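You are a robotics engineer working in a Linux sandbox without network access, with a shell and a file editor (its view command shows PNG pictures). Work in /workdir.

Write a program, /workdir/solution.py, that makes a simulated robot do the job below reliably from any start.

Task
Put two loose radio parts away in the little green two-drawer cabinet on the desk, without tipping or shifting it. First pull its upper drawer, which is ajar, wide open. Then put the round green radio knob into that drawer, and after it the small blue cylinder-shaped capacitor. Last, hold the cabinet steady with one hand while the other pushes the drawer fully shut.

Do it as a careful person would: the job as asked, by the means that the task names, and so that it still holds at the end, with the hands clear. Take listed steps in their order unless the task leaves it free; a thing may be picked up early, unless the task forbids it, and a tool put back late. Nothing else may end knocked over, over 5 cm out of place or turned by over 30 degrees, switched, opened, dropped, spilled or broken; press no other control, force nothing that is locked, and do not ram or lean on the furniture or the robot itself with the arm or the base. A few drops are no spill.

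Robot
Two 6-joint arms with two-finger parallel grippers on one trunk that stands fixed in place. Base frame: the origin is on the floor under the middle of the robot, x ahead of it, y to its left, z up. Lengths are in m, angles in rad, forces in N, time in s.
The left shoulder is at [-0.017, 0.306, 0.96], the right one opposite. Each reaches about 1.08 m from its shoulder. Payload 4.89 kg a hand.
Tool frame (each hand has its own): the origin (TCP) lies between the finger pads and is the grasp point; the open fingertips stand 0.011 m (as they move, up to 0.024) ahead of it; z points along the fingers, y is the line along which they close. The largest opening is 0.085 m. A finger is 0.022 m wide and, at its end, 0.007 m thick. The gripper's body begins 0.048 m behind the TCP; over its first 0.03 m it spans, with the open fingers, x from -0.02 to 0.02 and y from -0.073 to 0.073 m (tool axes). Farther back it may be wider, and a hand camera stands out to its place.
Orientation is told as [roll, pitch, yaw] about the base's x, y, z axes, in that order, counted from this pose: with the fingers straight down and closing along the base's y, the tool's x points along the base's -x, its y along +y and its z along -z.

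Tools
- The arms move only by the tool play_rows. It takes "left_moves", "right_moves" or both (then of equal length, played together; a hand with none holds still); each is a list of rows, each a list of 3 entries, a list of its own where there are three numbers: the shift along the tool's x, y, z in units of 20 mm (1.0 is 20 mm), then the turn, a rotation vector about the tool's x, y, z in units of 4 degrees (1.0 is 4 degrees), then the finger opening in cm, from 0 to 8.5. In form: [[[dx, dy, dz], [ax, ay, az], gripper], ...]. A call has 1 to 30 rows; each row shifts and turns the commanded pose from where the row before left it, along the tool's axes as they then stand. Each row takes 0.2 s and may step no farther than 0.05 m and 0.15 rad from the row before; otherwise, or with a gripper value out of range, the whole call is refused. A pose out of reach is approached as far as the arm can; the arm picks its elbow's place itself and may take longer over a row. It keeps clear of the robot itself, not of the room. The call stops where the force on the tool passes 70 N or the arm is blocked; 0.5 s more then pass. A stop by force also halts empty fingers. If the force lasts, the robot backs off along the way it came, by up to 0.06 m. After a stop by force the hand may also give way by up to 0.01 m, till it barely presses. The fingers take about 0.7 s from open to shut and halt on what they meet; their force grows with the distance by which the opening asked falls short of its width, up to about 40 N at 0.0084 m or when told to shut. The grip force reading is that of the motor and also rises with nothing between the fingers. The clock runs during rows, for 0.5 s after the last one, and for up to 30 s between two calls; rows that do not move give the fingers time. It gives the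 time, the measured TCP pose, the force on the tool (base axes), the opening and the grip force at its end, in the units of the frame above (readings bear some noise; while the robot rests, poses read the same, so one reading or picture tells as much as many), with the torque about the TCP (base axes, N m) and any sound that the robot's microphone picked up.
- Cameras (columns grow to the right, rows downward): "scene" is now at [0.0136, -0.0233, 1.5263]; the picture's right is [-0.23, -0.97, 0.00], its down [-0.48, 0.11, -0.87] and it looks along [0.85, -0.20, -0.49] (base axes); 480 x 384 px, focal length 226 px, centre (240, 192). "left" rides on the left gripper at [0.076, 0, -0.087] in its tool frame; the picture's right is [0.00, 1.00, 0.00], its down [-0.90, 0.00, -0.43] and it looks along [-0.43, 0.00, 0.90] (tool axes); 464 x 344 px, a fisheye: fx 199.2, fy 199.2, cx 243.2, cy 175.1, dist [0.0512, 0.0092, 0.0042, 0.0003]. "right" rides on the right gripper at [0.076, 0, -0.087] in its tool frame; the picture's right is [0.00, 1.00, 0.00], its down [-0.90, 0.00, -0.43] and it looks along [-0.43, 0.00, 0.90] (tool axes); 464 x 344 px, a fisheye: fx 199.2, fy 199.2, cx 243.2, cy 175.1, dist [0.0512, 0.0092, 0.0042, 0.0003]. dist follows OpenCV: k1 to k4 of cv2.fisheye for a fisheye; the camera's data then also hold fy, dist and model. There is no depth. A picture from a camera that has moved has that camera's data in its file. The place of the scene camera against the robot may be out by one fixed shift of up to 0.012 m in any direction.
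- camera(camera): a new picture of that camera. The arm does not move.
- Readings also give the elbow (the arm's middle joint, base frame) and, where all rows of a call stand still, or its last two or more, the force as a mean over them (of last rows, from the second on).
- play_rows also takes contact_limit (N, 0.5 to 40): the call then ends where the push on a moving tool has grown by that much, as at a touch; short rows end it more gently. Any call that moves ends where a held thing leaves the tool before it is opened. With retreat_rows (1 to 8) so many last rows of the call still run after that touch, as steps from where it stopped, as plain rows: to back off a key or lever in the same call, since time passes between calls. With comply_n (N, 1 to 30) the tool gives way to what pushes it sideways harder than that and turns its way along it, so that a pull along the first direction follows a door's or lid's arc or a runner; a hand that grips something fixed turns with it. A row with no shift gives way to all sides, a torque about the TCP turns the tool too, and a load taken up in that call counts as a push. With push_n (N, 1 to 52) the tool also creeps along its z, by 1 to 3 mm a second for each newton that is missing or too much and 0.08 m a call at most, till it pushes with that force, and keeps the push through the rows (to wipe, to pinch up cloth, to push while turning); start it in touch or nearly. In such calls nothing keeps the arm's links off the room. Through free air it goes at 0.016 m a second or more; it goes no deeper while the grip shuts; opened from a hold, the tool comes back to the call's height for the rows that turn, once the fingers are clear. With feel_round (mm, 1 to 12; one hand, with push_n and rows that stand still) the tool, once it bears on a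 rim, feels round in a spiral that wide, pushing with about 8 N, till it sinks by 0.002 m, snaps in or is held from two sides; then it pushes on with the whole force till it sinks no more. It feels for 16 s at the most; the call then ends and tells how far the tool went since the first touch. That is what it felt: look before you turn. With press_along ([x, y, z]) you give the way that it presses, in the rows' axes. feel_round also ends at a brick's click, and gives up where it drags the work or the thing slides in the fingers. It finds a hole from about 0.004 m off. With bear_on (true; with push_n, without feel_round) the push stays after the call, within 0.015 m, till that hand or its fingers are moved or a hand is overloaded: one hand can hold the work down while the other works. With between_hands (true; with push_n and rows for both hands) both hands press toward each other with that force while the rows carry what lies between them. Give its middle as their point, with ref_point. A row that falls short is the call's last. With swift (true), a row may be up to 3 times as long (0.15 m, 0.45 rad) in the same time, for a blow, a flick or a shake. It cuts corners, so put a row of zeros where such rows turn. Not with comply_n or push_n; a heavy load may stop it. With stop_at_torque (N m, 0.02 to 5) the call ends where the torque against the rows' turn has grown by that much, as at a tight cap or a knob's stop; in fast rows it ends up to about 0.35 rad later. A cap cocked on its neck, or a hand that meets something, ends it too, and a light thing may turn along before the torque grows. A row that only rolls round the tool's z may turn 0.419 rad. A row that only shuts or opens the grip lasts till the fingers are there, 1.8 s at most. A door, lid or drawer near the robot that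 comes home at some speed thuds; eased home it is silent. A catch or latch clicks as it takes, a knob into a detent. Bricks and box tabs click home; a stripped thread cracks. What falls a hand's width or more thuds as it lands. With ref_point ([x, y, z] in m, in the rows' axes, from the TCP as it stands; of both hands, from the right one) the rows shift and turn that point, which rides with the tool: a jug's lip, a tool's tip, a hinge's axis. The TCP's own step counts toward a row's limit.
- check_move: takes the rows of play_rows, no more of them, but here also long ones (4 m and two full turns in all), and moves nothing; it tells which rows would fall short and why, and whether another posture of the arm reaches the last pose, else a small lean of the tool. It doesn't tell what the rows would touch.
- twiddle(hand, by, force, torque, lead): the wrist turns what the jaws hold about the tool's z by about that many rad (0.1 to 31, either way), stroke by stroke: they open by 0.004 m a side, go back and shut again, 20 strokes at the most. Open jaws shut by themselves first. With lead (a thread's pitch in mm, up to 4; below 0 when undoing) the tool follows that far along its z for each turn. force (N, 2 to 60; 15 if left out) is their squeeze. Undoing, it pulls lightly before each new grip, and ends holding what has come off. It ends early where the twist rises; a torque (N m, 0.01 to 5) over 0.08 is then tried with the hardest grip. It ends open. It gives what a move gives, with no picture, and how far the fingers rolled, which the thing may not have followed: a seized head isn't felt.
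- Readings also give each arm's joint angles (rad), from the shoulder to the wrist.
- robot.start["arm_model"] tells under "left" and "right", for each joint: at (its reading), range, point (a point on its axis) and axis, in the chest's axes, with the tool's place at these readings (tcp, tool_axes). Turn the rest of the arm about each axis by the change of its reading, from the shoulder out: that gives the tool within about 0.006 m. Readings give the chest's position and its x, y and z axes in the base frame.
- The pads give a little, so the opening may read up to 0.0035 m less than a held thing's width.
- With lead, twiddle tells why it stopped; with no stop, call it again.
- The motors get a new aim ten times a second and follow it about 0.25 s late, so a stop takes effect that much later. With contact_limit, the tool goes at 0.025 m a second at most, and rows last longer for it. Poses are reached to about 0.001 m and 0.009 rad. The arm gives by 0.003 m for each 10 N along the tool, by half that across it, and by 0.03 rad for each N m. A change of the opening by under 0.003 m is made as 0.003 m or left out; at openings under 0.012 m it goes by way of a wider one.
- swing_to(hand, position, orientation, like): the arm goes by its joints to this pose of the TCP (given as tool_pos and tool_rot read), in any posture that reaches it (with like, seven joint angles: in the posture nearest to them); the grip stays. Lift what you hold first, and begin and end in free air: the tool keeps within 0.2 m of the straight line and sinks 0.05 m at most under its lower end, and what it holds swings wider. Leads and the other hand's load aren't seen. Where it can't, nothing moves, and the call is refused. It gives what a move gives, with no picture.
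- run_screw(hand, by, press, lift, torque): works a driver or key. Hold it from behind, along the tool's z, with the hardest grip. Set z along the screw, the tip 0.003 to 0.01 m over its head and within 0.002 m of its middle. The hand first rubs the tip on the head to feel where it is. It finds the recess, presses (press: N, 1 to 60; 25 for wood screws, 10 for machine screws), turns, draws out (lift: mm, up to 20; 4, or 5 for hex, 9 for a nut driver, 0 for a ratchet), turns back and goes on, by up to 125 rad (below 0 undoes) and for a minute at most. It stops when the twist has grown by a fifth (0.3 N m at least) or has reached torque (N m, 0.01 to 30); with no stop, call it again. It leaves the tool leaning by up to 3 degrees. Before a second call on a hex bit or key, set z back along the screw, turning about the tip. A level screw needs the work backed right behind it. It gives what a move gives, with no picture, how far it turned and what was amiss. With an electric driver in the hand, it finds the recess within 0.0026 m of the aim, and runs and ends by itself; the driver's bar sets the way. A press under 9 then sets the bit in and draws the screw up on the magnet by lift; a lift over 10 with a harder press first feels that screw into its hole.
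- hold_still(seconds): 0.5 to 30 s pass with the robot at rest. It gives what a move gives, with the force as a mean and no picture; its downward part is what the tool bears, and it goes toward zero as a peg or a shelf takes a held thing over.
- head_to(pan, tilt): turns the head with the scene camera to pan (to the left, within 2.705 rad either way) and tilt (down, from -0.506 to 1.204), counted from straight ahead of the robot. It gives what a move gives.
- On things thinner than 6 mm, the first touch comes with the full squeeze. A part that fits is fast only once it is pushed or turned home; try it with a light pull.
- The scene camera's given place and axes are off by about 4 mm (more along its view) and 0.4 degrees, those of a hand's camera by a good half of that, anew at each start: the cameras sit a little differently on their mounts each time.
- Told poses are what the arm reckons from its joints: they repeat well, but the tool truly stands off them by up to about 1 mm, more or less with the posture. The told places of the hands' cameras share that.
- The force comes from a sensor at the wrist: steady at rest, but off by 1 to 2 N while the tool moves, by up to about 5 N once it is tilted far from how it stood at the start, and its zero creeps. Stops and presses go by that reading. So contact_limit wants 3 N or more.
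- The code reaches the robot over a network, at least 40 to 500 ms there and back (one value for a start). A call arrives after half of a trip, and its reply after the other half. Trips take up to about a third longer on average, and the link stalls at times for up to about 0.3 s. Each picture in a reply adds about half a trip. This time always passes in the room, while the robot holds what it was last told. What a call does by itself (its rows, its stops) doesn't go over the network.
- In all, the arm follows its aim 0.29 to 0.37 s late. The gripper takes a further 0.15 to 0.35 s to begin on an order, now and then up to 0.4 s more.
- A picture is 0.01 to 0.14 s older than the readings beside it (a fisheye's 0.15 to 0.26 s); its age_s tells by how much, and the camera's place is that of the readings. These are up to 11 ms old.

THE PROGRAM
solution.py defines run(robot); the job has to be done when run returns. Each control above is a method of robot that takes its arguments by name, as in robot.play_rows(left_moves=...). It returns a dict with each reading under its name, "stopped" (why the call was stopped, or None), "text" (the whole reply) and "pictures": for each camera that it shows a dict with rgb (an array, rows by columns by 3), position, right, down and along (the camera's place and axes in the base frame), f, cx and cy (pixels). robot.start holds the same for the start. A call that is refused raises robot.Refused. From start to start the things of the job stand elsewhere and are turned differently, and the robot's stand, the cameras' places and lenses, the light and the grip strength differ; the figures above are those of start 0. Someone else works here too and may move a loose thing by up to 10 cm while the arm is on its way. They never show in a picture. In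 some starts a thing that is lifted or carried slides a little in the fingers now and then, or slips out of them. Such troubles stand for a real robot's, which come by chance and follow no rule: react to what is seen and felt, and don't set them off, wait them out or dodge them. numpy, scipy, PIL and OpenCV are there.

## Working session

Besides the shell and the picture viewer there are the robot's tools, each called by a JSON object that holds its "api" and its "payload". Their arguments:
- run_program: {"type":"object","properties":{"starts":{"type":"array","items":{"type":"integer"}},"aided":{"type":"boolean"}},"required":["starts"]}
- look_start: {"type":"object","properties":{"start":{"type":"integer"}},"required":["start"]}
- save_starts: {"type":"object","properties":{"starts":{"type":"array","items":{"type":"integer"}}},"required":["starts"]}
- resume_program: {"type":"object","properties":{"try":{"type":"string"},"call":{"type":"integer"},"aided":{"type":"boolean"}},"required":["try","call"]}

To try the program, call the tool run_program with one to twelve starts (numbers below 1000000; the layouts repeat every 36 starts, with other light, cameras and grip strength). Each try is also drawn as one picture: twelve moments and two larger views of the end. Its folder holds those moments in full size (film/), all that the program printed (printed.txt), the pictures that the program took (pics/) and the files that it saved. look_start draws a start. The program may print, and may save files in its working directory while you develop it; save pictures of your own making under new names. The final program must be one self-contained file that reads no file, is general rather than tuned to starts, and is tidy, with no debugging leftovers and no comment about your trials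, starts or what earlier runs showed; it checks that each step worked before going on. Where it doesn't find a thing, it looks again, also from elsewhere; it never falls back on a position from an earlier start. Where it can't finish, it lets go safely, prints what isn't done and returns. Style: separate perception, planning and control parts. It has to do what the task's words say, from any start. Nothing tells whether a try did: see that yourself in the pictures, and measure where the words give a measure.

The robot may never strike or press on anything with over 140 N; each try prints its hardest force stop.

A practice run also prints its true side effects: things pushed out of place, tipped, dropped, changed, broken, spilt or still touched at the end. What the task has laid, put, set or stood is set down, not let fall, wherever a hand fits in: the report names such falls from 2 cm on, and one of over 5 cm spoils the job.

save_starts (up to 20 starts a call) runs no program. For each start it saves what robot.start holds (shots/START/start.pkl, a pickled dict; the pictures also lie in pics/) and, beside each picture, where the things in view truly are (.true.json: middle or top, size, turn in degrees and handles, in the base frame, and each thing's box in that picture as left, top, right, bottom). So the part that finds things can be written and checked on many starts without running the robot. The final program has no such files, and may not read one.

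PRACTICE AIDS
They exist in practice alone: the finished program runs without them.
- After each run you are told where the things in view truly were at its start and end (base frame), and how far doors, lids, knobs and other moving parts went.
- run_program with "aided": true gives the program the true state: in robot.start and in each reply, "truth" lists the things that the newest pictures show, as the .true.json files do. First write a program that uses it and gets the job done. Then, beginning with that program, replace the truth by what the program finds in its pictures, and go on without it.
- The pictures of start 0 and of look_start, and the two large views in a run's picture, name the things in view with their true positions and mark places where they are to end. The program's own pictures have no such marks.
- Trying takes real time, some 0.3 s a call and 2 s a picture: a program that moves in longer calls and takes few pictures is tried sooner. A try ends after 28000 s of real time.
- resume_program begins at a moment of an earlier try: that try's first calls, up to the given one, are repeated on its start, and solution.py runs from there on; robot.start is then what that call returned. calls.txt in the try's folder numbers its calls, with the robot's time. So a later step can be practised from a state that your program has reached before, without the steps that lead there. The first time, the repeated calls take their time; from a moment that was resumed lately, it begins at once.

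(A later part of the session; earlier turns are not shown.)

```bash
cd /workdir; wc -l src/*.py; cat src/1_base.py
```

```text
   381 src/1_base.py
   466 src/2_perception.py
   529 src/3_planning.py
   197 src/4_control.py
   424 src/5_job.py
    71 src/dev_log.py
  2068 total
"""Put the radio knob and the capacitor away in the upper drawer of the little green cabinet.

Parts: measures, geometry, perception, planning, control, and the job that ties them together.
Lengths are in m, angles in rad, forces in N.
"""
from collections import namedtuple
from contextlib import contextmanager
from copy import copy
from functools import lru_cache
from itertools import combinations, product

import cv2
import numpy as np
from scipy.optimize import least_squares
from scipy.spatial.transform import Rotation

# ======================================================================================
# Measures
# ======================================================================================

HANDS = ("right", "left")
OTHER = {"right": "left", "left": "right"}
UP = np.array([0.0, 0.0, 1.0])
FULLY_OPEN = 0.085
EYE = np.array([0.076, 0.0, -0.087])       # a hand's camera, in the tool's frame
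GAZE = np.array([-0.24, 0.0, 0.97])        # the middle of what it sees past the fingers
KNOWN_MOUNT, LOOSE_MOUNT = (1e-5, 1e-5), (0.0013, 0.003)     # how far such a camera may be shifted and turned
DESK_HEIGHT = 0.735

# The desk's frame is found in the pictures: x runs from the front edge to the wall, y to the
# left from the cupboard's inner end, z up from the top. Boxes are (low corner, high corner).
WORK_AREA = np.array([[0.022, -0.62], [0.56, 0.34]])     # the part of the top that is within the arms' reach
KEEP_OUT = np.array([
    [[0.562, -1.50, -0.70], [1.000, 1.500, 2.000]],    # wall
    [[0.515, -1.50, 0.170], [1.000, 1.500, 2.000]],    # its fittings
    [[0.335, 0.072, 0.345], [0.600, 0.900, 2.000]],    # shelves
    [[0.275, -0.42, 0.000], [0.335, -0.355, 0.415]],   # monitor, which stands askew, in three pieces
    [[0.250, -0.53, 0.000], [0.320, -0.420, 0.415]],
    [[0.165, -0.90, 0.000], [0.350, -0.530, 0.415]],
    [[0.418, -0.118, 0.00], [0.515, -0.038, 0.045]],   # paperweight
    [[0.442, -0.275, 0.00], [0.510, -0.118, 0.036]],   # spectacle case
    [[0.425, -0.480, 0.00], [0.515, -0.310, 0.070]],   # tin and oddments
    [[0.408, 0.112, 0.000], [0.522, 0.174, 0.152]],    # carton
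    [[0.325, 0.250, 0.000], [0.600, 0.900, 0.040]],    # adding machine and trays
    [[0.420, 0.250, 0.000], [0.600, 0.900, 0.080]],
    [[0.000, 0.225, 0.000], [0.290, 0.900, 0.022]],    # piles of paper
    [[-0.45, -0.50, -0.70], [-0.200, 0.000, 0.095]],   # back of the chair
])
WEIGHT_PLACE, WEIGHT_YAW = (0.465, -0.077, 0.0), 0.35    # the paperweight, which serves as a landmark
WEIGHT_SHAPE = np.array([[[-0.043, -0.027, 0.0], [0.043, 0.027, 0.043]]])

# The cabinet's frame: x is the way its drawers come out, z up from the desk, origin under its middle.
HALF_LENGTH, HALF_WIDTH, CABINET_TOP = 0.080, 0.060, 0.200
FRONT_INNER, FRONT_OUTER, FRONT_HALF, FRONT_FOOT, FRONT_TOP = 0.082, 0.085, 0.0585, 0.103, 0.195
TRAY_HALF, TRAY_FLOOR, TRAY_RIM = 0.050, 0.111, 0.177
TRAVEL, AJAR = 0.116, 0.025

# A kind of part: its outline as stacked cylinders (radius, foot, top), the width at which it is gripped,
# how far over its foot the fingertips take it when it stands, how much of its colour a view shows,
# and the upward share of its axis in each way that it can rest, the usual one first.
Kind = namedtuple("Kind", "name cylinders grip_width tip_height shown_area rests")
KNOB = Kind("knob", ((0.014, 0.0, 0.005), (0.0095, 0.005, 0.017)), 0.019, 0.0065, 4.5e-4, (1.0, -0.35, -0.92, -1.0))
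CAPACITOR = Kind("capacitor", ((0.009, 0.0, 0.028),), 0.018, 0.010, 2.5e-4, (1.0, 0.0))
KINDS = (KNOB, CAPACITOR)


class Trouble(Exception):
    """A step did not work out."""


# ======================================================================================
# Geometry
# ======================================================================================

def unit(v):
    return v / np.linalg.norm(v, axis=-1, keepdims=True)


def dot(a, b):
    return (a * b).sum(-1)


def level(angle):
    """The horizontal unit vector of a heading."""
    return np.stack([np.cos(angle), np.sin(angle), np.zeros_like(angle)], -1)


def grid(low, high, counts):
    """Evenly spread points that fill a box."""
    return np.array(list(product(*map(np.linspace, low, high, counts))))


def box_edges(box):
    corners = np.array(list(product(*box.T)))
    return [(a, b) for a, b in combinations(corners, 2) if np.count_nonzero(a != b) == 1]


def box_distance(points, boxes):
    """Signed distance from each point to the nearest box."""
    x, y, z = np.moveaxis(points, -1, 0).astype(np.float32, order="C")
    nearest = np.full(x.shape, np.inf, np.float32)
    for low, high in np.float32(boxes):
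        a, b, c = (np.maximum(lo - v, v - hi) for v, lo, hi in zip((x, y, z), low, high))
        outside = np.sqrt(np.maximum(a, 0) ** 2 + np.maximum(b, 0) ** 2 + np.maximum(c, 0) ** 2)
        np.minimum(nearest, outside + np.minimum(np.maximum(np.maximum(a, b), c), 0), out=nearest)
    return nearest


def ball_gap(balls, others):
    """The least gap between two sets of balls (centres, radii); the first may be many sets."""
    a, b = np.float32(balls[0]), np.float32(others[0])
    squares = dot(a, a)[..., None] + dot(b, b)[..., None, :] - 2 * a @ np.swapaxes(b, -1, -2)
    return ((np.sqrt(np.abs(squares)) - np.float32(others[1])).min(-1) - balls[1]).min(-1)


def join_balls(sets):
    return np.concatenate([centres for centres, _ in sets], -2), np.concatenate([radii for _, radii in sets])


def cast(origin, rays, boxes):
    """How far each ray goes until it meets a box (inf for none), and a number for the face it meets."""
    steps = (boxes - origin) / np.where(np.abs(rays) < 1e-9, 1e-9, rays)[:, None, None]
    enter, leave = steps.min(2), steps.max(2).min(2)
    reach = np.where((enter.max(2) < leave) & (leave > 0), enter.max(2), np.inf)
    first, each = reach.argmin(1), np.arange(len(rays))
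    distance = reach[each, first]
    return distance, np.where(np.isinf(distance), -1, 3 * first + enter[each, first].argmax(1))


def search(cost, low, high, rng, count=1500, rounds=9):
    """Minimise a cost that rates many trials at once: sample widely, then ever nearer the best."""
    low, high = np.asarray(low, float), np.asarray(high, float)
    trials = rng.uniform(low, high, (count, len(low)))
    costs = cost(trials)
    for spread in np.geomspace(0.1, 0.004, rounds):
        best = np.argsort(costs)[:max(10, int(count * spread / 4))]
        parents, one, another = trials[rng.choice(best, (3, count // 4))]
        size, blind = rng.uniform(0.1, 1.2, (len(parents), 1)), rng.random((len(parents), 1)) < 0.5
        step = np.where(blind, rng.normal(size=parents.shape) * spread * (high - low), one - another)
        children = np.clip(parents + size * step, low, high)
        trials, costs = np.r_[trials[best], children], np.r_[costs[best], cost(children)]
    return trials[costs.argmin()], costs.min()


class Frame:
    """A frame on the desk's top, turned about the vertical."""

    def __init__(self, x, y, yaw):
        self.origin, self.yaw = np.array([x, y, DESK_HEIGHT]), yaw
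        self.axes = np.stack([level(yaw), level(yaw + np.pi / 2), UP], -1)

    def to_base(self, points):
        return self.origin + np.asarray(points) @ self.axes.T

    def to_local(self, points):
        return (points - self.origin) @ self.axes

    def pose(self, point, axes):
        """A tool's pose given in this frame, in the base frame."""
        return Pose(self.to_base(point), self.axes @ axes)


class Cabinet(Frame):
    """The cabinet's place and how far its upper drawer is out."""

    def __init__(self, x, y, yaw, slide):
        super().__init__(x, y, yaw)
        self.slide, self.outward = slide, self.axes[:, 0]
        self.state = np.array([x, y, yaw, slide])
        end = FRONT_INNER + slide
        self.body = np.array([
            [[-HALF_LENGTH, -HALF_WIDTH, 0], [HALF_LENGTH, HALF_WIDTH, CABINET_TOP]],
            [[HALF_LENGTH, -FRONT_HALF, 0.004], [FRONT_OUTER, FRONT_HALF, 0.097]]])
        self.front = np.array([[[end, -FRONT_HALF, FRONT_FOOT], [FRONT_OUTER + slide, FRONT_HALF, FRONT_TOP]]])
        self.walls = np.array([
            [[0.07, TRAY_HALF, TRAY_FLOOR], [end, TRAY_HALF + 0.002, TRAY_RIM]],
            [[0.07, -TRAY_HALF - 0.002, TRAY_FLOOR], [end, -TRAY_HALF, TRAY_RIM]],
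            [[end - 0.003, -TRAY_HALF, TRAY_FLOOR], [end, TRAY_HALF, TRAY_RIM]]])
        self.floor = np.array([[[0.07, -TRAY_HALF - 0.002, 0.107], [end, TRAY_HALF + 0.002, TRAY_FLOOR]]])
        self.handles = np.array([[[FRONT_OUTER + out, -0.007, z - 0.007], [0.104 + out, 0.007, z + 0.007]]
                                 for out, z in ((0, 0.049), (slide, 0.148))])
        self.sheets = np.r_[self.body, self.front, self.walls, self.floor]
        self.boxes = np.r_[self.sheets, self.handles]
        self.middle = self.to_base([slide / 2, 0, CABINET_TOP])
        self.landmarks = self.to_base(grid([-0.03, -HALF_WIDTH, CABINET_TOP], [end, HALF_WIDTH, CABINET_TOP], (3, 2, 1)))

    def slid(self, slide):
        return Cabinet(*self.state[:3], slide)

    def offset_from(self, other):
        """The most that a corner of the body or the drawer's front differs between two findings."""
        def corners(c):
            return c.to_base(grid([-HALF_LENGTH, -HALF_WIDTH, 0], [FRONT_OUTER + c.slide, HALF_WIDTH, 0], (2, 2, 1)))
        return np.linalg.norm(corners(self) - corners(other), axis=1).max()

    def holds(self, point):
        x, y, z = self.to_local(point)
        return self.slide - 0.06 < x < FRONT_INNER + self.slide and abs(y) < TRAY_HALF and TRAY_FLOOR < z < TRAY_RIM


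class Part(namedtuple("Part", "kind centre axis")):
    """A loose part: the middle of its outline and the direction from its foot to its top."""

    @property
    def radius(self):
        return self.kind.cylinders[0][0]

    @property
    def height(self):
        return self.kind.cylinders[-1][2]

    @property
    def bulk(self):
        """Radius of a ball that stands in for it."""
        return max(self.radius, self.height / 2) + 0.001

    @property
    def upright(self):
        return abs(self.axis[2]) > 0.7

    def depth(self, rise):
        """How far it reaches under its middle when its axis has this upward share."""
        return np.max([rise * (self.height / 2 - end) + radius * np.sqrt(np.clip(1 - rise ** 2, 0, 1))
                       for radius, *ends in self.kind.cylinders for end in ends], 0)

    @property
    def foot(self):
        return self.centre[2] - self.depth(self.axis[2])

    @property
    def top(self):
        return self.centre[2] + self.depth(-self.axis[2])


class Pose(namedtuple("Pose", "point axes")):
    """The tool's point and its axes (as columns); either may hold many."""

    def moved(self, shift):
        return Pose(self.point + shift, self.axes)

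    def turn(self, direction):
        """A direction given in the tool's frame, in the base frame."""
        return self.axes @ direction

    def carry(self, points):
        """Points given in the tool's frame, in the base frame."""
        return self.point[..., None, :] + points @ np.swapaxes(self.axes, -1, -2)


def orient(yaw, roll, pitch):
    """Tool axes from fingers-down: pitch leans it about the closing line, roll tips that line."""
    return Rotation.from_euler("ZXY", np.stack([yaw, roll, pitch], -1)).as_matrix() * [-1, 1, -1]


def fingertip(opening):
    """How far ahead of the tool's point the fingertips are; they swing forward as they close."""
    return np.sqrt(0.0575 ** 2 - (opening / 2 - 0.0057) ** 2) - 0.033


Gripper = namedtuple("Gripper", "centres radii side corner blade rough_centres rough_radii")


@lru_cache
def gripper(opening):
    """The hand as balls in the tool's frame. Marked: each ball's finger, tip corners, the fingers' ends."""
    half, tip = opening / 2, fingertip(opening)
    crank = 0.68 - 0.8 * opening / FULLY_OPEN
    inner, outer = (half + 0.0075, tip - 0.0445), (half + 0.0255, tip - 0.051)
    elbow = (0.0306 + 0.0317 * np.cos(crank), -0.083 + 0.0317 * np.sin(crank))
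    bars = [((half + 0.0007, tip - 0.0007), (half + 0.0063, tip - 0.0007), 2, (-0.0103, 0.0103), 0.001),
            ((half + 0.0036, tip - 0.0036), (half + 0.0036, tip - 0.034), 6, (-0.0074, 0.0, 0.0074), 0.0037),
            ((half + 0.0080, tip - 0.0120), (half + 0.0090, tip - 0.036), 5, (0.0,), 0.0052),
            (inner, outer, 3, (-0.0075, 0.0075), 0.0065),
            (outer, elbow, 7, (-0.0075, 0.0075), 0.0065),
            (inner, (0.0132, -0.077), 5, (-0.013, 0.013), 0.007),
            (elbow, (0.0306, -0.083), 3, (0.0,), 0.011)]
    balls = [(x, side * y, z, radius, side, bar)
             for side in (-1, 1) for bar, (start, end, count, across, radius) in enumerate(bars)
             for y, z in np.linspace(start, end, count) for x in across]
    housing = [(0, 0, -0.135, 0.053), (0, 0, -0.160, 0.050), (0.060, 0, -0.103, 0.021), (0.082, 0, -0.100, 0.020)]
    face = [(*ring * level(angle)[:2], z, radius) for count, ring, z, radius in ((24, 0.05, -0.0855, 0.003), (12, 0.032, -0.103, 0.021))
            for angle in np.linspace(0, 2 * np.pi, count, endpoint=False)]
    balls = np.array(balls + [(*ball, 0, len(bars)) for ball in housing + face])
    rough = np.array(housing + [(0, 0, -0.105, 0.055)] + [(0, side * y, z, 0.02) for side in (-1, 1)
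                                                          for y, z in ((half, tip - 0.012), inner, outer, elbow)])
    return Gripper(balls[:, :3], balls[:, 3], balls[:, 4], balls[:, 5] == 0, balls[:, 5] <= 2, rough[:, :3], rough[:, 3])


class Arm:
    """Kinematics of one arm, with its lengths taken from the robot's model.

    As a rule its elbow is up and its forearm lies on the outer side of the hand. Turned over, the shoulder
    faces backward and the arm reaches over its own head, which brings the forearm to the inner side.
    """

    # For either posture: each joint's lowest and highest angle, and how far it should stay inside of them.
    RANGE = np.array([[-1.3, -1.0, 0.0, 0.3, 0.3, -3.0], [1.7, 1.9, 2.7, 3.7, 2.85, 3.0], [0.15] * 6])
    RANGE_OVER = np.array([[-2.96, -1.658, 0.0, 2.4, 0.3, -3.0], [-1.9, -0.7, 2.7, 4.72, 2.85, 3.0], [0.05, 0.025] + [0.15] * 4])
    # The joints on the way from the one posture to the other.
    TURNING_OVER = np.array([[*joints, np.pi / 2, 0.0] for joints in (
        (-0.5, -0.2, 1.3, 1.3), (-2.7, -0.25, 0.9, 2.0), (-2.7, -0.7, 0.9, 2.0), (-2.7, -1.2, 0.9, 4.0))])

    def __init__(self, model, chest):
        points, axes = np.array(model["point"]), np.array(model["axis"])

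        def apart(i, j, axis):
            return np.linalg.norm(np.cross(points[j] - points[i], axis))

        self.side, self.base = np.sign(axes[0, 2]), points[0] + chest
        self.upper, self.fore, self.neck = apart(1, 3, axes[1]), apart(3, 4, axes[1]), apart(5, 6, axes[6])
        self.offset = abs((points[5] - points[0]) @ axes[1])
        self.tool = abs((model["tcp"] - points[5]) @ axes[6])

    def is_over(self, joints):
        _, lift, bend, nod, _, _ = np.moveaxis(joints, -1, 0)
        return self.upper * np.sin(lift) + self.fore * np.sin(lift + bend) + self.neck * np.cos(lift + bend - nod) < 0

    def room(self, joints):
        """How far the joints, but for the elbow, are from their limits, as a share of what is wanted."""
        usual, over = (np.delete(np.minimum(joints - low, high - joints) / wanted, 2, -1).min(-1)
                       for low, high, wanted in (self.RANGE, self.RANGE_OVER))
        return np.where(self.is_over(joints), over, usual)

    def forward(self, joints):
        """The tool's pose, and the links as balls (centres, radii)."""
        pan, lift, bend, nod, turn, spin = np.moveaxis(joints, -1, 0)[..., None]
        out = level(self.side * pan[..., 0])
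        inward = self.side * np.cross(UP, out)

        def leaning(angle):
            return np.sin(angle) * out + np.cos(angle) * UP

        elbow = self.base + self.upper * leaning(lift)
        wrist = elbow + self.fore * leaning(lift + bend)
        neck = leaning(lift + bend - nod + np.pi / 2)
        knuckle = wrist + self.offset * inward
        head = knuckle + self.neck * neck
        z = np.cos(turn) * inward - np.sin(turn) * leaning(lift + bend - nod)
        x = -np.cos(spin) * neck - self.side * np.sin(spin) * np.cross(z, neck)
        links = [((self.base + elbow) / 2 + 0.138 * inward, elbow + 0.138 * inward, 5, 0.06),
                 (elbow, elbow + 0.07 * inward, 2, 0.06), (elbow, wrist, 14, 0.04),
                 (wrist - 0.005 * inward, wrist, 1, 0.065), (wrist + 0.03 * inward, knuckle, 5, 0.042),
                 (knuckle - 0.015 * neck, knuckle, 1, 0.052), (knuckle + 0.02 * neck, head + 0.01 * neck, 4, 0.042),
                 (head - 0.02 * z, head + 0.09 * z, 5, 0.042)]
        centres = np.stack([a + (b - a) * t for a, b, count, _ in links for t in np.linspace(0, 1, count)], -2)
        radii = np.concatenate([np.full(count, radius) for _, _, count, radius in links])
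        return Pose(head + self.tool * z, np.stack([x, np.cross(z, x), z], -1)), (centres, radii)

    def inverse(self, pose, over=False):
        """The joints for a pose, and the reach that is left over (below 0: out of reach)."""
        x, z = pose.axes[..., 0], pose.axes[..., 2]
        head = pose.point - self.tool * z - self.base
        swing = np.arcsin(np.clip(self.offset / np.hypot(head[..., 0], head[..., 1]), -1, 1))
        heading = np.arctan2(head[..., 1], head[..., 0]) - self.side * (np.pi - swing if over else swing)
        out = level(heading)
        droop = np.arctan2(-dot(z, out), -z[..., 2]) - 2 * np.pi * over
        neck = np.cos(droop)[..., None] * out - np.sin(droop)[..., None] * UP
        ahead, above = dot(head - self.neck * neck, out), (head - self.neck * neck)[..., 2]
        span = np.hypot(ahead, above)
        bend = np.arccos(np.clip((span ** 2 - self.upper ** 2 - self.fore ** 2) / (2 * self.upper * self.fore), -1, 1))
        lift = np.arctan2(ahead, above) - np.arctan2(self.fore * np.sin(bend), self.upper + self.fore * np.cos(bend))
        turn = np.arccos(np.clip(dot(z, self.side * np.cross(UP, out)), -1, 1))
        spin = np.arctan2(-self.side * dot(x, np.cross(z, neck)), -dot(x, neck))
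        joints = np.stack([self.side * heading, lift, bend, lift + bend - droop, turn, spin], -1)
        return joints, self.upper + self.fore - span

    def hoist(self, joints, spot, height):
        """The tool's pose once the shoulder alone has brought a spot of the tool to a height."""
        offset = self.forward(joints)[0].carry(spot[..., None, :])[..., 0, :] - self.base
        ahead, above = dot(offset, level(self.side * joints[..., 0])), offset[..., 2]
        lift = np.sign(ahead) * np.arccos(np.clip((height - self.base[2]) / np.hypot(ahead, above), -1, 1))
        return self.forward(joints + (lift - np.arctan2(ahead, above))[..., None] * np.eye(6)[1])[0]

    def balls(self, joints, opening, rough=False):
        """Links and hand together as (centres, radii)."""
        pose, links = self.forward(joints)
        hand = gripper(opening)
        centres, radii = (hand.rough_centres, hand.rough_radii) if rough else (hand.centres, hand.radii)
        return join_balls([links, (pose.carry(centres), radii)])
```

```bash
cd /workdir; cat src/2_perception.py | head -c 29000
```

```text
# ======================================================================================
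# Perception
# ======================================================================================

def ramp(value, start, end):
    """0 up to start, 1 from end on."""
    return np.clip((value - start) / (end - start), 0, 1)


class View:
    """One picture with its camera, its colour classes, and the robot's own parts that may hide things."""

    def __init__(self, picture, balls):
        self.origin = np.array(picture["position"], float)
        self.axes = np.array([picture["right"], picture["down"], picture["along"]], float)
        self.focal = np.array([picture["f"], picture.get("fy", picture["f"])])
        self.middle = np.array([picture["cx"], picture["cy"]])
        self.lens = np.r_[picture["dist"][::-1], 1.0] if picture.get("model") == "fisheye" else None
        self.rgb = cv2.GaussianBlur(np.float32(picture["rgb"]), (0, 0), 0.7)
        apart = np.linalg.norm(balls[0] - self.origin, axis=1) > balls[1] + 0.025
        self.balls = balls[0][apart], balls[1][apart]

        # Colours are taken against the brightest pixels, which are desk and paper.
        logs = np.log(self.rgb + 8)
        darkest = self.rgb.min(2)
        usable = self.rgb.max(2) < 250
        logs -= np.median(logs[usable & (darkest >= np.percentile(darkest[usable], 88))], axis=0)
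        self.light = logs[..., 1]
        green, blue = logs[..., 1] - logs[..., 0], logs[..., 2] - logs[..., 1]
        self.pale = ramp(self.light, -0.95, -0.65) * ramp(np.hypot(green, blue), 0.2, 0.12)
        self.green = ramp(green, 0.25, 0.4) * ramp(blue, 0.15, 0.05)
        self.teal = ramp(green, 0.1, 0.2) * ramp(blue, 0.22, 0.12) * ramp(self.light, -0.25, -0.45)
        self.cabinet = np.maximum(self.teal, 0.6 * ramp(self.light, -1.5, -1.9))
        around = cv2.medianBlur(np.uint8(np.clip(128 + 200 * blue, 0, 255)), 61)
        bluer = blue - (np.float32(around) - 127.5) / 200
        self.tints = {KNOB: ramp(bluer, -0.03, -0.11) * ramp(blue, 0.0, -0.08) * ramp(green, 0.05, 0.16),
                      CAPACITOR: ramp(bluer, 0.04, 0.16) * ramp(blue, 0.03, 0.13) * ramp(green, -0.08, 0.0)}

    def remounted(self, mount):
        """The same picture with the camera shifted and turned (three numbers each, in its own axes)."""
        view = copy(self)
        view.origin = self.origin + mount[:3] @ self.axes
        view.axes = Rotation.from_rotvec(mount[3:]).as_matrix() @ self.axes
        return view

    def project(self, points):
        seen = (points - self.origin) @ self.axes.T
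        if self.lens is None:
            return self.middle + self.focal * seen[..., :2] / np.maximum(seen[..., 2:], 1e-3)
        off = np.hypot(seen[..., 0], seen[..., 1]) + 1e-12
        angle = np.arctan2(off, seen[..., 2])
        return self.middle + self.focal * seen[..., :2] * (angle * np.polyval(self.lens, angle ** 2) / off)[..., None]

    def rays(self, pixels):
        flat = (pixels - self.middle) / self.focal
        off = np.linalg.norm(flat, axis=-1, keepdims=True) + 1e-12
        angle = np.arctan(off)
        if self.lens is not None:
            for _ in range(10):
                angle = off / np.polyval(self.lens, angle ** 2)
        return np.concatenate([np.sin(angle) * flat / off, np.cos(angle)], -1) @ self.axes

    def inside(self, pixels, border=2):
        within = ((pixels >= border) & (pixels < np.array(self.rgb.shape[1::-1]) - 1 - border)).all(-1)
        if self.lens is None:
            return within
        return within & (np.linalg.norm((pixels - self.middle) / self.focal, axis=-1) < 1.12)

    def read(self, image, pixels):
        """The image's values at a table of pixels."""
        return cv2.remap(image, np.float32(pixels), None, cv2.INTER_LINEAR, borderMode=cv2.BORDER_CONSTANT)

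    def hidden(self, points, margin=0.003):
        """Which points lie behind the robot's own parts."""
        distance = np.linalg.norm(points - self.origin, axis=-1, keepdims=True)
        centres, radii = self.balls[0] - self.origin, self.balls[1]
        along = (points - self.origin) / distance @ centres.T
        crossing = dot(centres, centres) - along ** 2 < (radii + margin) ** 2
        return (crossing & (along > 0) & (along < distance + radii)).any(-1)

    def free(self, image):
        """The image with zeros wherever the robot or the lens's rim is."""
        rows, columns = image.shape
        pixels = np.stack(np.meshgrid(np.arange(1.5, columns, 4), np.arange(1.5, rows, 4)), -1)
        usable = self.inside(pixels, 0) & ~self.hidden(self.origin + 2 * self.rays(pixels), 0.002)
        return image * cv2.resize(np.float32(usable), (columns, rows))

    def edge_offsets(self, pixels, normals, reach):
        """For each pixel, how far along its normal the nearest clear colour step lies, and its strength."""
        steps = np.arange(-reach - 1, reach + 1.1, 0.5)
        line, along = pixels[:, None] + steps[:, None] * normals[:, None], normals[:, None, ::-1] * [1, -1]
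        profile = np.mean([self.read(self.rgb, line + k * along) for k in (-1.5, 0, 1.5)], axis=0)
        slope = np.linalg.norm(profile[:, 2:] - profile[:, :-2], axis=2)
        before, here, after, steps = slope[:, :-2], slope[:, 1:-1], slope[:, 2:], steps[2:-2]
        worth = np.sqrt(here) * np.exp(-(steps / reach) ** 2) * ((here >= before) & (here > after))
        each, peak = np.arange(len(pixels)), worth.argmax(1)
        before, here, after = before[each, peak], here[each, peak], after[each, peak]
        nudge = 0.25 * (before - after) / np.minimum(before - 2 * here + after, -1e-6)
        return steps[peak] + np.clip(nudge, -0.25, 0.25), here * (worth[each, peak] > 0)


def find_desk(views, rng):
    """The desk's frame from its pale top and the green cupboard under it, or None."""
    patches = [("pale", 1.0, grid([0.01, -0.8, 0], [0.45, 0.7, 0], (4, 8, 1))),
               ("pale", 1.0, grid([0.003, -0.9, 0], [0.025, 0.7, 0], (3, 16, 1))),
               ("pale", -1.0, grid([-0.03, -0.9, -0.03], [-0.005, 0.7, -0.03], (3, 16, 1))),
               ("green", 0.7, grid([0.04, 0.05, -0.6], [0.04, 0.75, -0.15], (1, 6, 4))),
               ("green", 0.5, grid([0.04, 0.004, -0.6], [0.04, 0.04, -0.15], (1, 4, 5))),
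               ("green", -0.5, grid([0.04, -0.04, -0.6], [0.04, -0.004, -0.15], (1, 4, 5)))]
    images = [{name: view.free(getattr(view, name)) for name in ("pale", "green")} for view in views]

    def cost(trials):
        yaw, ahead, aside = trials.T[..., None]
        total = 0
        for name, weight, patch in patches:
            points = (level(yaw) * (ahead + patch[:, 0])[..., None] + (DESK_HEIGHT + patch[:, 2:]) * UP
                      + level(yaw + np.pi / 2) * (aside + patch[:, 1])[..., None])
            total -= weight * np.mean([v.read(i[name], v.project(points)).mean(1) for v, i in zip(views, images)], 0)
        return total

    (yaw, ahead, aside), best = search(cost, [-1.6, 0.25, -1.2], [1.6, 1.1, 0.8], rng, 4000, 12)
    origin = ahead * level(yaw) + aside * level(yaw + np.pi / 2)
    return Frame(*origin[:2], yaw) if best < -1.0 else None


def align_desk(views, desk, cabinet, rng):
    """Settle the desk's frame with near views of its front edge and of the dark paperweight on its pale top."""
    rim, around = grid([-0.012, -0.5, 0], [0.012, 0.2, 0], (12, 40, 1)), grid([0.39, -0.08, 0], [0.55, 0.01, 0], (40, 24, 1))
    weight, local = Frame(*desk.to_base(WEIGHT_PLACE)[:2], desk.yaw + WEIGHT_YAW), np.r_[rim, around]
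    patches = []
    for view in views:
        rays = unit(desk.to_base(local) - view.origin)
        dark, covered = (np.isfinite(cast(frame.to_local(view.origin), rays @ frame.axes, boxes)[0])
                         for frame, boxes in ((weight, WEIGHT_SHAPE), (cabinet, cabinet.boxes + [[-0.015], [0.015]])))
        pale = np.where(dark | (local[:, 0] < 0), -1, 1) * ~covered
        patches.append((view, view.free(2 * ramp(view.light, -1.1, -0.5) - 1), pale))

    def cost(trials):
        points = np.array([Frame(*trial).to_base(local) for trial in trials])
        match = sum(view.read(image, view.project(points)) @ pale for view, image, pale in patches)
        return 30 * (((trials - state) / span) ** 2).sum(1) - match

    state, span = np.r_[desk.origin[:2], desk.yaw], np.array([0.03, 0.03, 0.02])
    return Frame(*search(cost, state - span, state + span, rng, 400, 9)[0])


def spot_cabinet(views, desk):
    """A rough middle of the cabinet: where a body of its size is teal in all views. None if nowhere."""
    places = desk.to_base(grid([*WORK_AREA[0], 0], [*WORK_AREA[1], 0], (36, 65, 1)))
    points = places[:, None] + grid([-0.045, -0.045, 0.02], [0.045, 0.045, 0.19], (3, 3, 4))
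    teal, seen = 0, 0
    for view in views:
        pixels = view.project(points)
        teal += view.read(view.free(view.teal), pixels).mean(1)
        seen += view.read(view.free(np.ones_like(view.teal)), pixels).mean(1)
    share = teal / (seen + 0.5)
    return places[share > 0.9 * share.max()].mean(0) if share.max() > 0.4 else None


def outline_cabinet(view, near, slide, rng):
    """Guesses at the cabinet's pose from above: both ways round of the outline that best covers its colour."""
    size, step = 220, 0.003
    plane = near * [1, 1, 0] + (grid([0, 0, 0], [size - 1, size - 1, 0], (size, size, 1)) - [size / 2, size / 2, 0]) * step
    pixels = view.project(plane + (DESK_HEIGHT + CABINET_TOP) * UP).reshape(size, size, 2).transpose(1, 0, 2)
    vote = view.read(view.free(2 * view.cabinet - 1), pixels)
    shape = Cabinet(0.0, 0.0, 0.0, slide)
    corners = np.concatenate([grid(*box, (2, 2, 2)) for box in (shape.body[0], shape.front[0])]) - [slide / 2, 0, 0]

    def cost(trials):
        totals = []
        for trial in trials:
            rays = Frame(*trial).to_base(corners) - view.origin
            flat = view.origin + rays * (DESK_HEIGHT + CABINET_TOP - view.origin[2]) / rays[:, 2:] - near
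            mask = np.zeros((size, size), np.uint8)
            cv2.fillConvexPoly(mask, cv2.convexHull(np.int32((flat[:, :2] / step + size / 2) * 8)), 1, shift=3)
            totals.append(-cv2.mean(vote, mask)[0] * cv2.countNonZero(mask))
        return np.array(totals)

    (x, y, yaw), _ = search(cost, [*near[:2] - 0.15, -np.pi], [*near[:2] + 0.15, np.pi], rng, 2500)
    return [Cabinet(*([x, y] - slide / 2 * level(way)[:2]), way, slide) for way in (yaw, yaw + np.pi)]


class Edges:
    """The points on the cabinet's edges that a view should show, with their normals in the picture."""

    def __init__(self, view, cabinet):
        moving = np.r_[cabinet.front, cabinet.walls[:2]]
        table = np.array([np.r_[a + (b - a) * t, unit(b - a), slides]
                          for slides, boxes in enumerate((cabinet.body, moving)) for box in boxes for a, b in box_edges(box)
                          for t in np.linspace(0, 1, int(np.linalg.norm(b - a) / 0.005) + 2)[1:-1]])
        local, eye = table[:, :3], cabinet.to_local(view.origin)
        points = cabinet.to_base(local)
        pixels = view.project(points)
        normals = unit(view.project(cabinet.to_base(local + 0.001 * table[:, 3:6])) - pixels)[:, ::-1] * [1, -1]
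        behind, ahead = (cast(eye, view.rays(pixels + side * normals) @ cabinet.axes, cabinet.sheets)[1] for side in (-1.2, 1.2))
        use = ((cast(eye, unit(local - eye), cabinet.boxes)[0] > np.linalg.norm(local - eye, axis=1) - 0.001)
               & (behind != ahead) & view.inside(pixels, 4) & ~view.hidden(points, 0.004))
        self.slides, self.pixels = table[use, 6], pixels[use]
        self.local = local[use] - np.outer(self.slides * cabinet.slide, [1, 0, 0])
        self.normals = np.where(behind[:, None] < 0, -normals, normals)[use]
        self.outline = ((behind < 0) | (ahead < 0))[use]

    def points(self, state):
        """Where they are for a cabinet's state (x, y, yaw, slide), or for many."""
        x, y, yaw, slide = np.moveaxis(state, -1, 0)[..., None]
        out, across = self.local[:, 0] + self.slides * slide, self.local[:, 1]
        flat = x + out * np.cos(yaw) - across * np.sin(yaw), y + out * np.sin(yaw) + across * np.cos(yaw)
        return np.stack([*flat, np.broadcast_to(DESK_HEIGHT + self.local[:, 2], out.shape)], -1)


def settle_cabinet(view, guess, rng, span=(0.016, 0.016, 0.12, 0.016)):
    """Move a guess to where the outline has the cabinet's colour inside, and the inner edges show."""
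    edges = Edges(view, guess)
    if len(edges.local) < 40:
        return guess
    relief = np.sqrt(cv2.GaussianBlur(view.rgb[..., 1], (0, 0), 1.0))

    def cost(trials):
        pixels = view.project(edges.points(trials))

        def step(image, reach):
            return view.read(image, pixels - reach * edges.normals) - view.read(image, pixels + reach * edges.normals)

        colour = (step(view.cabinet, 1.5) + step(view.cabinet, 4)) * edges.outline
        return 0.01 * (((trials - guess.state) / span) ** 2).sum(1) - (colour + np.tanh(np.abs(step(relief, 1.2)))).mean(1)

    state, _ = search(cost, guess.state - span, guess.state + span, rng, 400, 7)
    return Cabinet(*state[:3], np.clip(state[3], 0, TRAVEL))


def overhang(view, cabinet):
    """The share of a strip just ahead of the drawer, or just behind the body, that has the cabinet's colour."""
    strip, eye, shares = grid([0, -0.045, FRONT_TOP], [0.009, 0.045, FRONT_TOP], (4, 12, 1)), cabinet.to_local(view.origin), []
    for start in (FRONT_OUTER + cabinet.slide + 0.003, -HALF_LENGTH - 0.017):
        local = strip + [start, 0, 0]
        points = cabinet.to_base(local)
        pixels, beside = view.project(points), np.isinf(cast(eye, unit(local - eye), cabinet.boxes + [[-0.001], [0.001]])[0])
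        use = beside & view.inside(pixels) & ~view.hidden(points)
        shares.append(view.read(view.teal, pixels[None])[0] @ use / (use.sum() + 2))
    return max(shares)


def fit_cabinet(views, guess, mount_spread=KNOWN_MOUNT):
    """Draw the cabinet's edges onto those in the pictures.

    Given some spread (shift, turn), the mount of the camera that took them all is fitted as well.
    Gives the cabinet, the mount, and the share of edges that agree in the worst picture.
    """
    start, spread = np.r_[guess.state, np.zeros(6)], np.r_[0.01, 0.01, 0.1, 0.01, np.repeat(mount_spread, 3)]
    state = start
    for reach in (4, 3, 2) if len(views) == 1 else (6, 5, 4, 3, 2):
        matches = []
        for view in views:
            edges = Edges(view.remounted(state[4:]), Cabinet(*state[:4]))
            if len(edges.local) < 40:
                return guess, start[4:], 0.0
            offsets, strength = view.edge_offsets(edges.pixels, edges.normals, reach)
            matches.append((view, edges, edges.pixels + offsets[:, None] * edges.normals, strength))

        def gaps(trial):
            return [dot(view.remounted(trial[4:]).project(edges.points(trial[:4])) - found, edges.normals)
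                    for view, edges, found, _ in matches]

        weight = np.concatenate([ramp(strength, 1.5, 12) * np.where(edges.outline, 1.0, 0.7) for _, edges, _, strength in matches])
        state = least_squares(lambda trial: np.r_[weight * np.concatenate(gaps(trial)), (trial - start) / spread], state,
                              loss="soft_l1", f_scale=reach / 6, x_scale=spread, xtol=1e-4, ftol=1e-4).x
    cabinet = Cabinet(*state[:3], np.clip(state[3], -0.002, TRAVEL + 0.002))
    agreement = min(np.average((np.abs(gap) < 1.2) & (strength > 2.5), weights=np.where(edges.outline, 1.0, 0.4))
                    - 0.5 * ramp(overhang(view.remounted(state[4:]), cabinet), 0.2, 0.55)
                    for gap, (view, edges, _, strength) in zip(gaps(state), matches))
    return cabinet, state[4:], agreement


def locate_cabinet(view, guess, mount_spread, rng):
    """The cabinet in one view, near a guess or else anywhere around it, and the share of its edges that agree."""
    def guesses():
        yield guess
        yield settle_cabinet(view, guess, rng)
        for slide in (guess.slide, *np.linspace(0, TRAVEL, 5)):
            yield from (settle_cabinet(view, rough, rng) for rough in outline_cabinet(view, guess.middle, slide, rng))

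    fits = []
    for start in guesses():
        cabinet, _, agreement = fit_cabinet([view], start, mount_spread)
        fits.append((cabinet, agreement))
        best = max(fits, key=lambda fit: fit[1])
        if len(fits) % 2 == 0 and best[1] > 0.78 - 0.01 * len(fits):
            break
    return best


def part_cover(kind, origin, rays, centres, axes):
    """Which rays meet the coloured faces of a part, for each of many centres and axes."""
    height = kind.cylinders[-1][2]
    eye = origin - centres
    eye_along, ray_along = dot(eye, axes)[:, None], axes @ rays.T
    ray_along = np.where(np.abs(ray_along) < 1e-6, 1e-6, ray_along)
    a, b = 1.000001 - ray_along ** 2, eye @ rays.T - eye_along * ray_along
    cover = False
    for radius, foot, top in kind.cylinders:
        square = b ** 2 - a * (dot(eye, eye)[:, None] - eye_along ** 2 - radius ** 2)
        root = np.sqrt(np.maximum(square, 0))
        ends = [(end - height / 2 - eye_along) / ray_along for end in (foot, top)]
        enter, leave = np.maximum((-b - root) / a, np.minimum(*ends)), np.minimum((root - b) / a, np.maximum(*ends))
        hit = (square > 0) & (enter < leave)
        if kind is CAPACITOR:  # its top is bare metal inside a thin rim
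            off = a * enter ** 2 + 2 * b * enter + dot(eye, eye)[:, None] - eye_along ** 2
            hit &= (off > (0.85 * radius) ** 2) | (ray_along > 0)
        cover |= hit
    return cover


def resting_place(origin, ray, kind, desk, cabinet):
    """Where a part seen along a ray would be: on the cabinet, in its drawer or on the desk. None if nowhere."""
    def at(support):
        return origin + ray * (DESK_HEIGHT + support + kind.cylinders[-1][2] / 2 - origin[2]) / ray[2]

    def in_sight(place):
        blocked = min(cast(frame.to_local(origin), ray[None] @ frame.axes, boxes)[0][0]
                      for frame, boxes in ((cabinet, cabinet.sheets), (desk, KEEP_OUT)))
        return blocked > np.linalg.norm(place - origin)

    on_top, in_drawer, on_desk = at(CABINET_TOP), at(TRAY_FLOOR), at(0.0)
    flat = desk.to_local(on_desk)[:2]
    options = ((on_top, (np.abs(cabinet.to_local(on_top)[:2]) < [HALF_LENGTH - 0.005, HALF_WIDTH - 0.005]).all()),
               (in_drawer, cabinet.holds(in_drawer)),
               (on_desk, ((flat > WORK_AREA[0]) & (flat < WORK_AREA[1])).all()))
    return next((place for place, borne in options if borne and in_sight(place)), None)


def spot_parts(view, kind, desk, cabinet):
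    """Blobs of the part's colour and size, as (likeness, place)."""
    tint = view.free(view.tints[kind])
    count, labels, stats, middles = cv2.connectedComponentsWithStats(
        cv2.morphologyEx(np.uint8(cv2.GaussianBlur(tint, (0, 0), 0.8) > 0.35), cv2.MORPH_CLOSE, np.ones((3, 3), np.uint8)))
    spots = []
    for label in np.flatnonzero(stats[1:, cv2.CC_STAT_AREA] >= 5) + 1:
        ray = view.rays(middles[label])
        place = resting_place(view.origin, ray, kind, desk, cabinet) if ray[2] < -0.3 else None
        if place is None:
            continue
        blob, distance = labels == label, np.linalg.norm(place - view.origin)
        scale = distance / view.focal[0]
        area = tint[blob].sum() * scale ** 2 / kind.shown_area
        width, length = (np.sort(cv2.minAreaRect(cv2.findNonZero(np.uint8(blob)))[1]) + 1) * scale
        surroundings = cv2.circle(np.zeros(tint.shape, np.uint8), np.int32(middles[label]), int(0.04 / scale), 1, -1)
        alone = tint[blob].sum() / tint[surroundings > 0].sum()
        likeness = (ramp(area, 0.0, 1.0) * ramp(area, 4.0, 2.5) * ramp(length, 0.055, 0.04) * ramp(width, 0.004, 0.012)
                    * ramp(alone, 0.35, 0.65))
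        if likeness > 0.1:
            spots.append((likeness * ramp(distance, 1.0, 0.3), place))
    return spots


def fit_part(views, kind, near, rng):
    """The pose that best covers the part's colour in close views. Gives the part and its overlap (0 to 1) in the last view."""
    patches = []
    for view in views:
        span = 0.032 * view.focal[0] / np.linalg.norm(near - view.origin)
        pixels = view.project(near) + grid([-span, -span], [span, span], (40, 40))
        rays = view.rays(pixels)
        use = view.inside(pixels) & ~view.hidden(view.origin + rays * np.linalg.norm(near - view.origin), 0.0)
        patches.append((view.origin, np.float32(rays[use]), view.read(view.tints[kind], pixels[None])[0][use]))
    model = Part(kind, near, UP)
    support = near[2] - model.height / 2

    def parts(trials, rise):
        axes = level(trials[:, 3]) * np.sqrt(1 - rise ** 2) + rise * UP
        return np.c_[trials[:, :2], support + trials[:, 2] + model.depth(rise)], axes

    def overlap(trials, rise):
        shares = []
        for origin, rays, tint in patches:
            cover = part_cover(kind, np.float32(origin), rays, *map(np.float32, parts(trials, rise)))
            both = cover @ tint
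            shares.append(both / (cover.sum(1) + tint.sum() - both + 1))
        return np.array(shares)

    fits = []
    for rise in kind.rests:
        trial, cost = search(lambda t: 3 * t[:, 2] - overlap(t, rise).mean(0), [*near[:2] - 0.015, 0.0, -np.pi],
                             [*near[:2] + 0.015, 0.025, np.pi], rng, 400, 7)
        centres, axes = parts(trial[None], rise)
        fits.append((0.04 * (rise == 1) - cost, Part(kind, centres[0], axes[0]), overlap(trial[None], rise)[-1, 0]))
    return max(fits, key=lambda fit: fit[0])[1:]


class World:
    """What is known of the room: the desk's frame, the cabinet, the parts, and which places have been seen."""

    def __init__(self, desk, cabinet):
        self.desk, self.cabinet = desk, cabinet
        self.parts, self.trust, self.lifted, self.stored = {}, {}, set(), set()
        self.lookalikes = {kind: np.zeros((0, 3)) for kind in KINDS}
        places = grid([*WORK_AREA[0] + 0.02, 0.01], [*WORK_AREA[1] - 0.02, 0.01], (27, 47, 1))
        self.places = desk.to_base(places[box_distance(places + 0.02 * UP, KEEP_OUT) > 0.02])
        self.bare = np.zeros(len(self.places), bool)
        self.unseen = {kind: np.ones(len(self.places), bool) for kind in KINDS}

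    def move_cabinet(self, cabinet):
        """Take a new finding of the cabinet; what lies in its drawer goes along."""
        for kind in self.stored:
            part, old = self.parts[kind], self.cabinet
            centre = cabinet.to_base(old.to_local(part.centre) + [cabinet.slide - old.slide, 0, 0])
            self.parts[kind] = Part(kind, centre, cabinet.axes @ (part.axis @ old.axes))
        self.cabinet = cabinet

    @contextmanager
    def supposing(self, slide):
        """For planning ahead: take the drawer to be this far out."""
        real = self.cabinet
        self.move_cabinet(real.slid(slide))
        try:
            yield
        finally:
            self.move_cabinet(real)

    def shown(self, view, points):
        """Which points a view shows from near by and at a slant, with nothing known in the way."""
        eye, distance = self.cabinet.to_local(view.origin), np.linalg.norm(points - view.origin, axis=1)
        depth, _ = cast(eye, unit(self.cabinet.to_local(points) - eye), self.cabinet.sheets + [[-0.004], [0.004]])
        depth = np.minimum(depth, cast(self.desk.to_local(view.origin), unit(points - view.origin) @ self.desk.axes, KEEP_OUT)[0])
        return ((distance < 0.5) & (depth > distance) & (view.origin[2] - points[:, 2] < 0.985 * distance)
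                & view.inside(view.project(points), 12) & ~view.hidden(points, 0.008))

    def note(self, view, kinds):
        """Take in where a view shows these loose parts, and where it shows none."""
        shown = self.shown(view, self.places)
        patches = view.project(self.places[shown, None] + grid([-0.025, -0.025, -0.01], [0.025, 0.025, -0.01], (9, 9, 1)))
        if shown.any():
            self.bare[shown] = (view.read(view.pale, patches).min(1) > 0.5) & (np.ptp(view.read(view.light, patches), axis=1) < 0.25)
        for kind in kinds:
            self.unseen[kind] &= ~shown
            if kind in self.parts and self.shown(view, self.parts[kind].centre[None])[0]:
                self.trust[kind] *= 0.3
            for likeness, place in spot_parts(view, kind, self.desk, self.cabinet):
                possible = kind in self.lifted or place[2] < DESK_HEIGHT + TRAY_FLOOR
                if possible and likeness > self.trust.get(kind, 0) and (np.linalg.norm(self.lookalikes[kind] - place, axis=1) > 0.02).all():
                    self.put(Part(kind, place, UP), likeness)

    def put(self, part, trust=1.0):
        self.parts[part.kind], self.trust[part.kind] = part, trust

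    def forget(self, kind):
        self.parts.pop(kind, None)
        self.trust.pop(kind, None)

    def lose(self, kind):
        """Forget where a part is; every place has to be looked at anew."""
        self.forget(kind)
        self.unseen[kind][:] = True

    def unseen_places(self, kind):
        beside = box_distance(self.cabinet.to_local(self.places), self.cabinet.body) > 0.012
        return self.places[self.unseen[kind] & beside]

    def free_places(self, kind):
        """Bare places with room for a hand all round, even with the drawer open."""
        room = np.minimum(box_distance(self.desk.to_local(self.places), KEEP_OUT) + 0.03,
                          box_distance(self.cabinet.to_local(self.places + 0.1 * UP), self.cabinet.slid(TRAVEL).boxes))
        for other in self.parts.values():
            if other.kind is not kind:
                room = np.minimum(room, np.linalg.norm(self.places - other.centre, axis=1) + 0.02)
        return self.places[self.bare & (room > 0.09) & (self.desk.to_local(self.places)[:, 0] > 0.07)]
```

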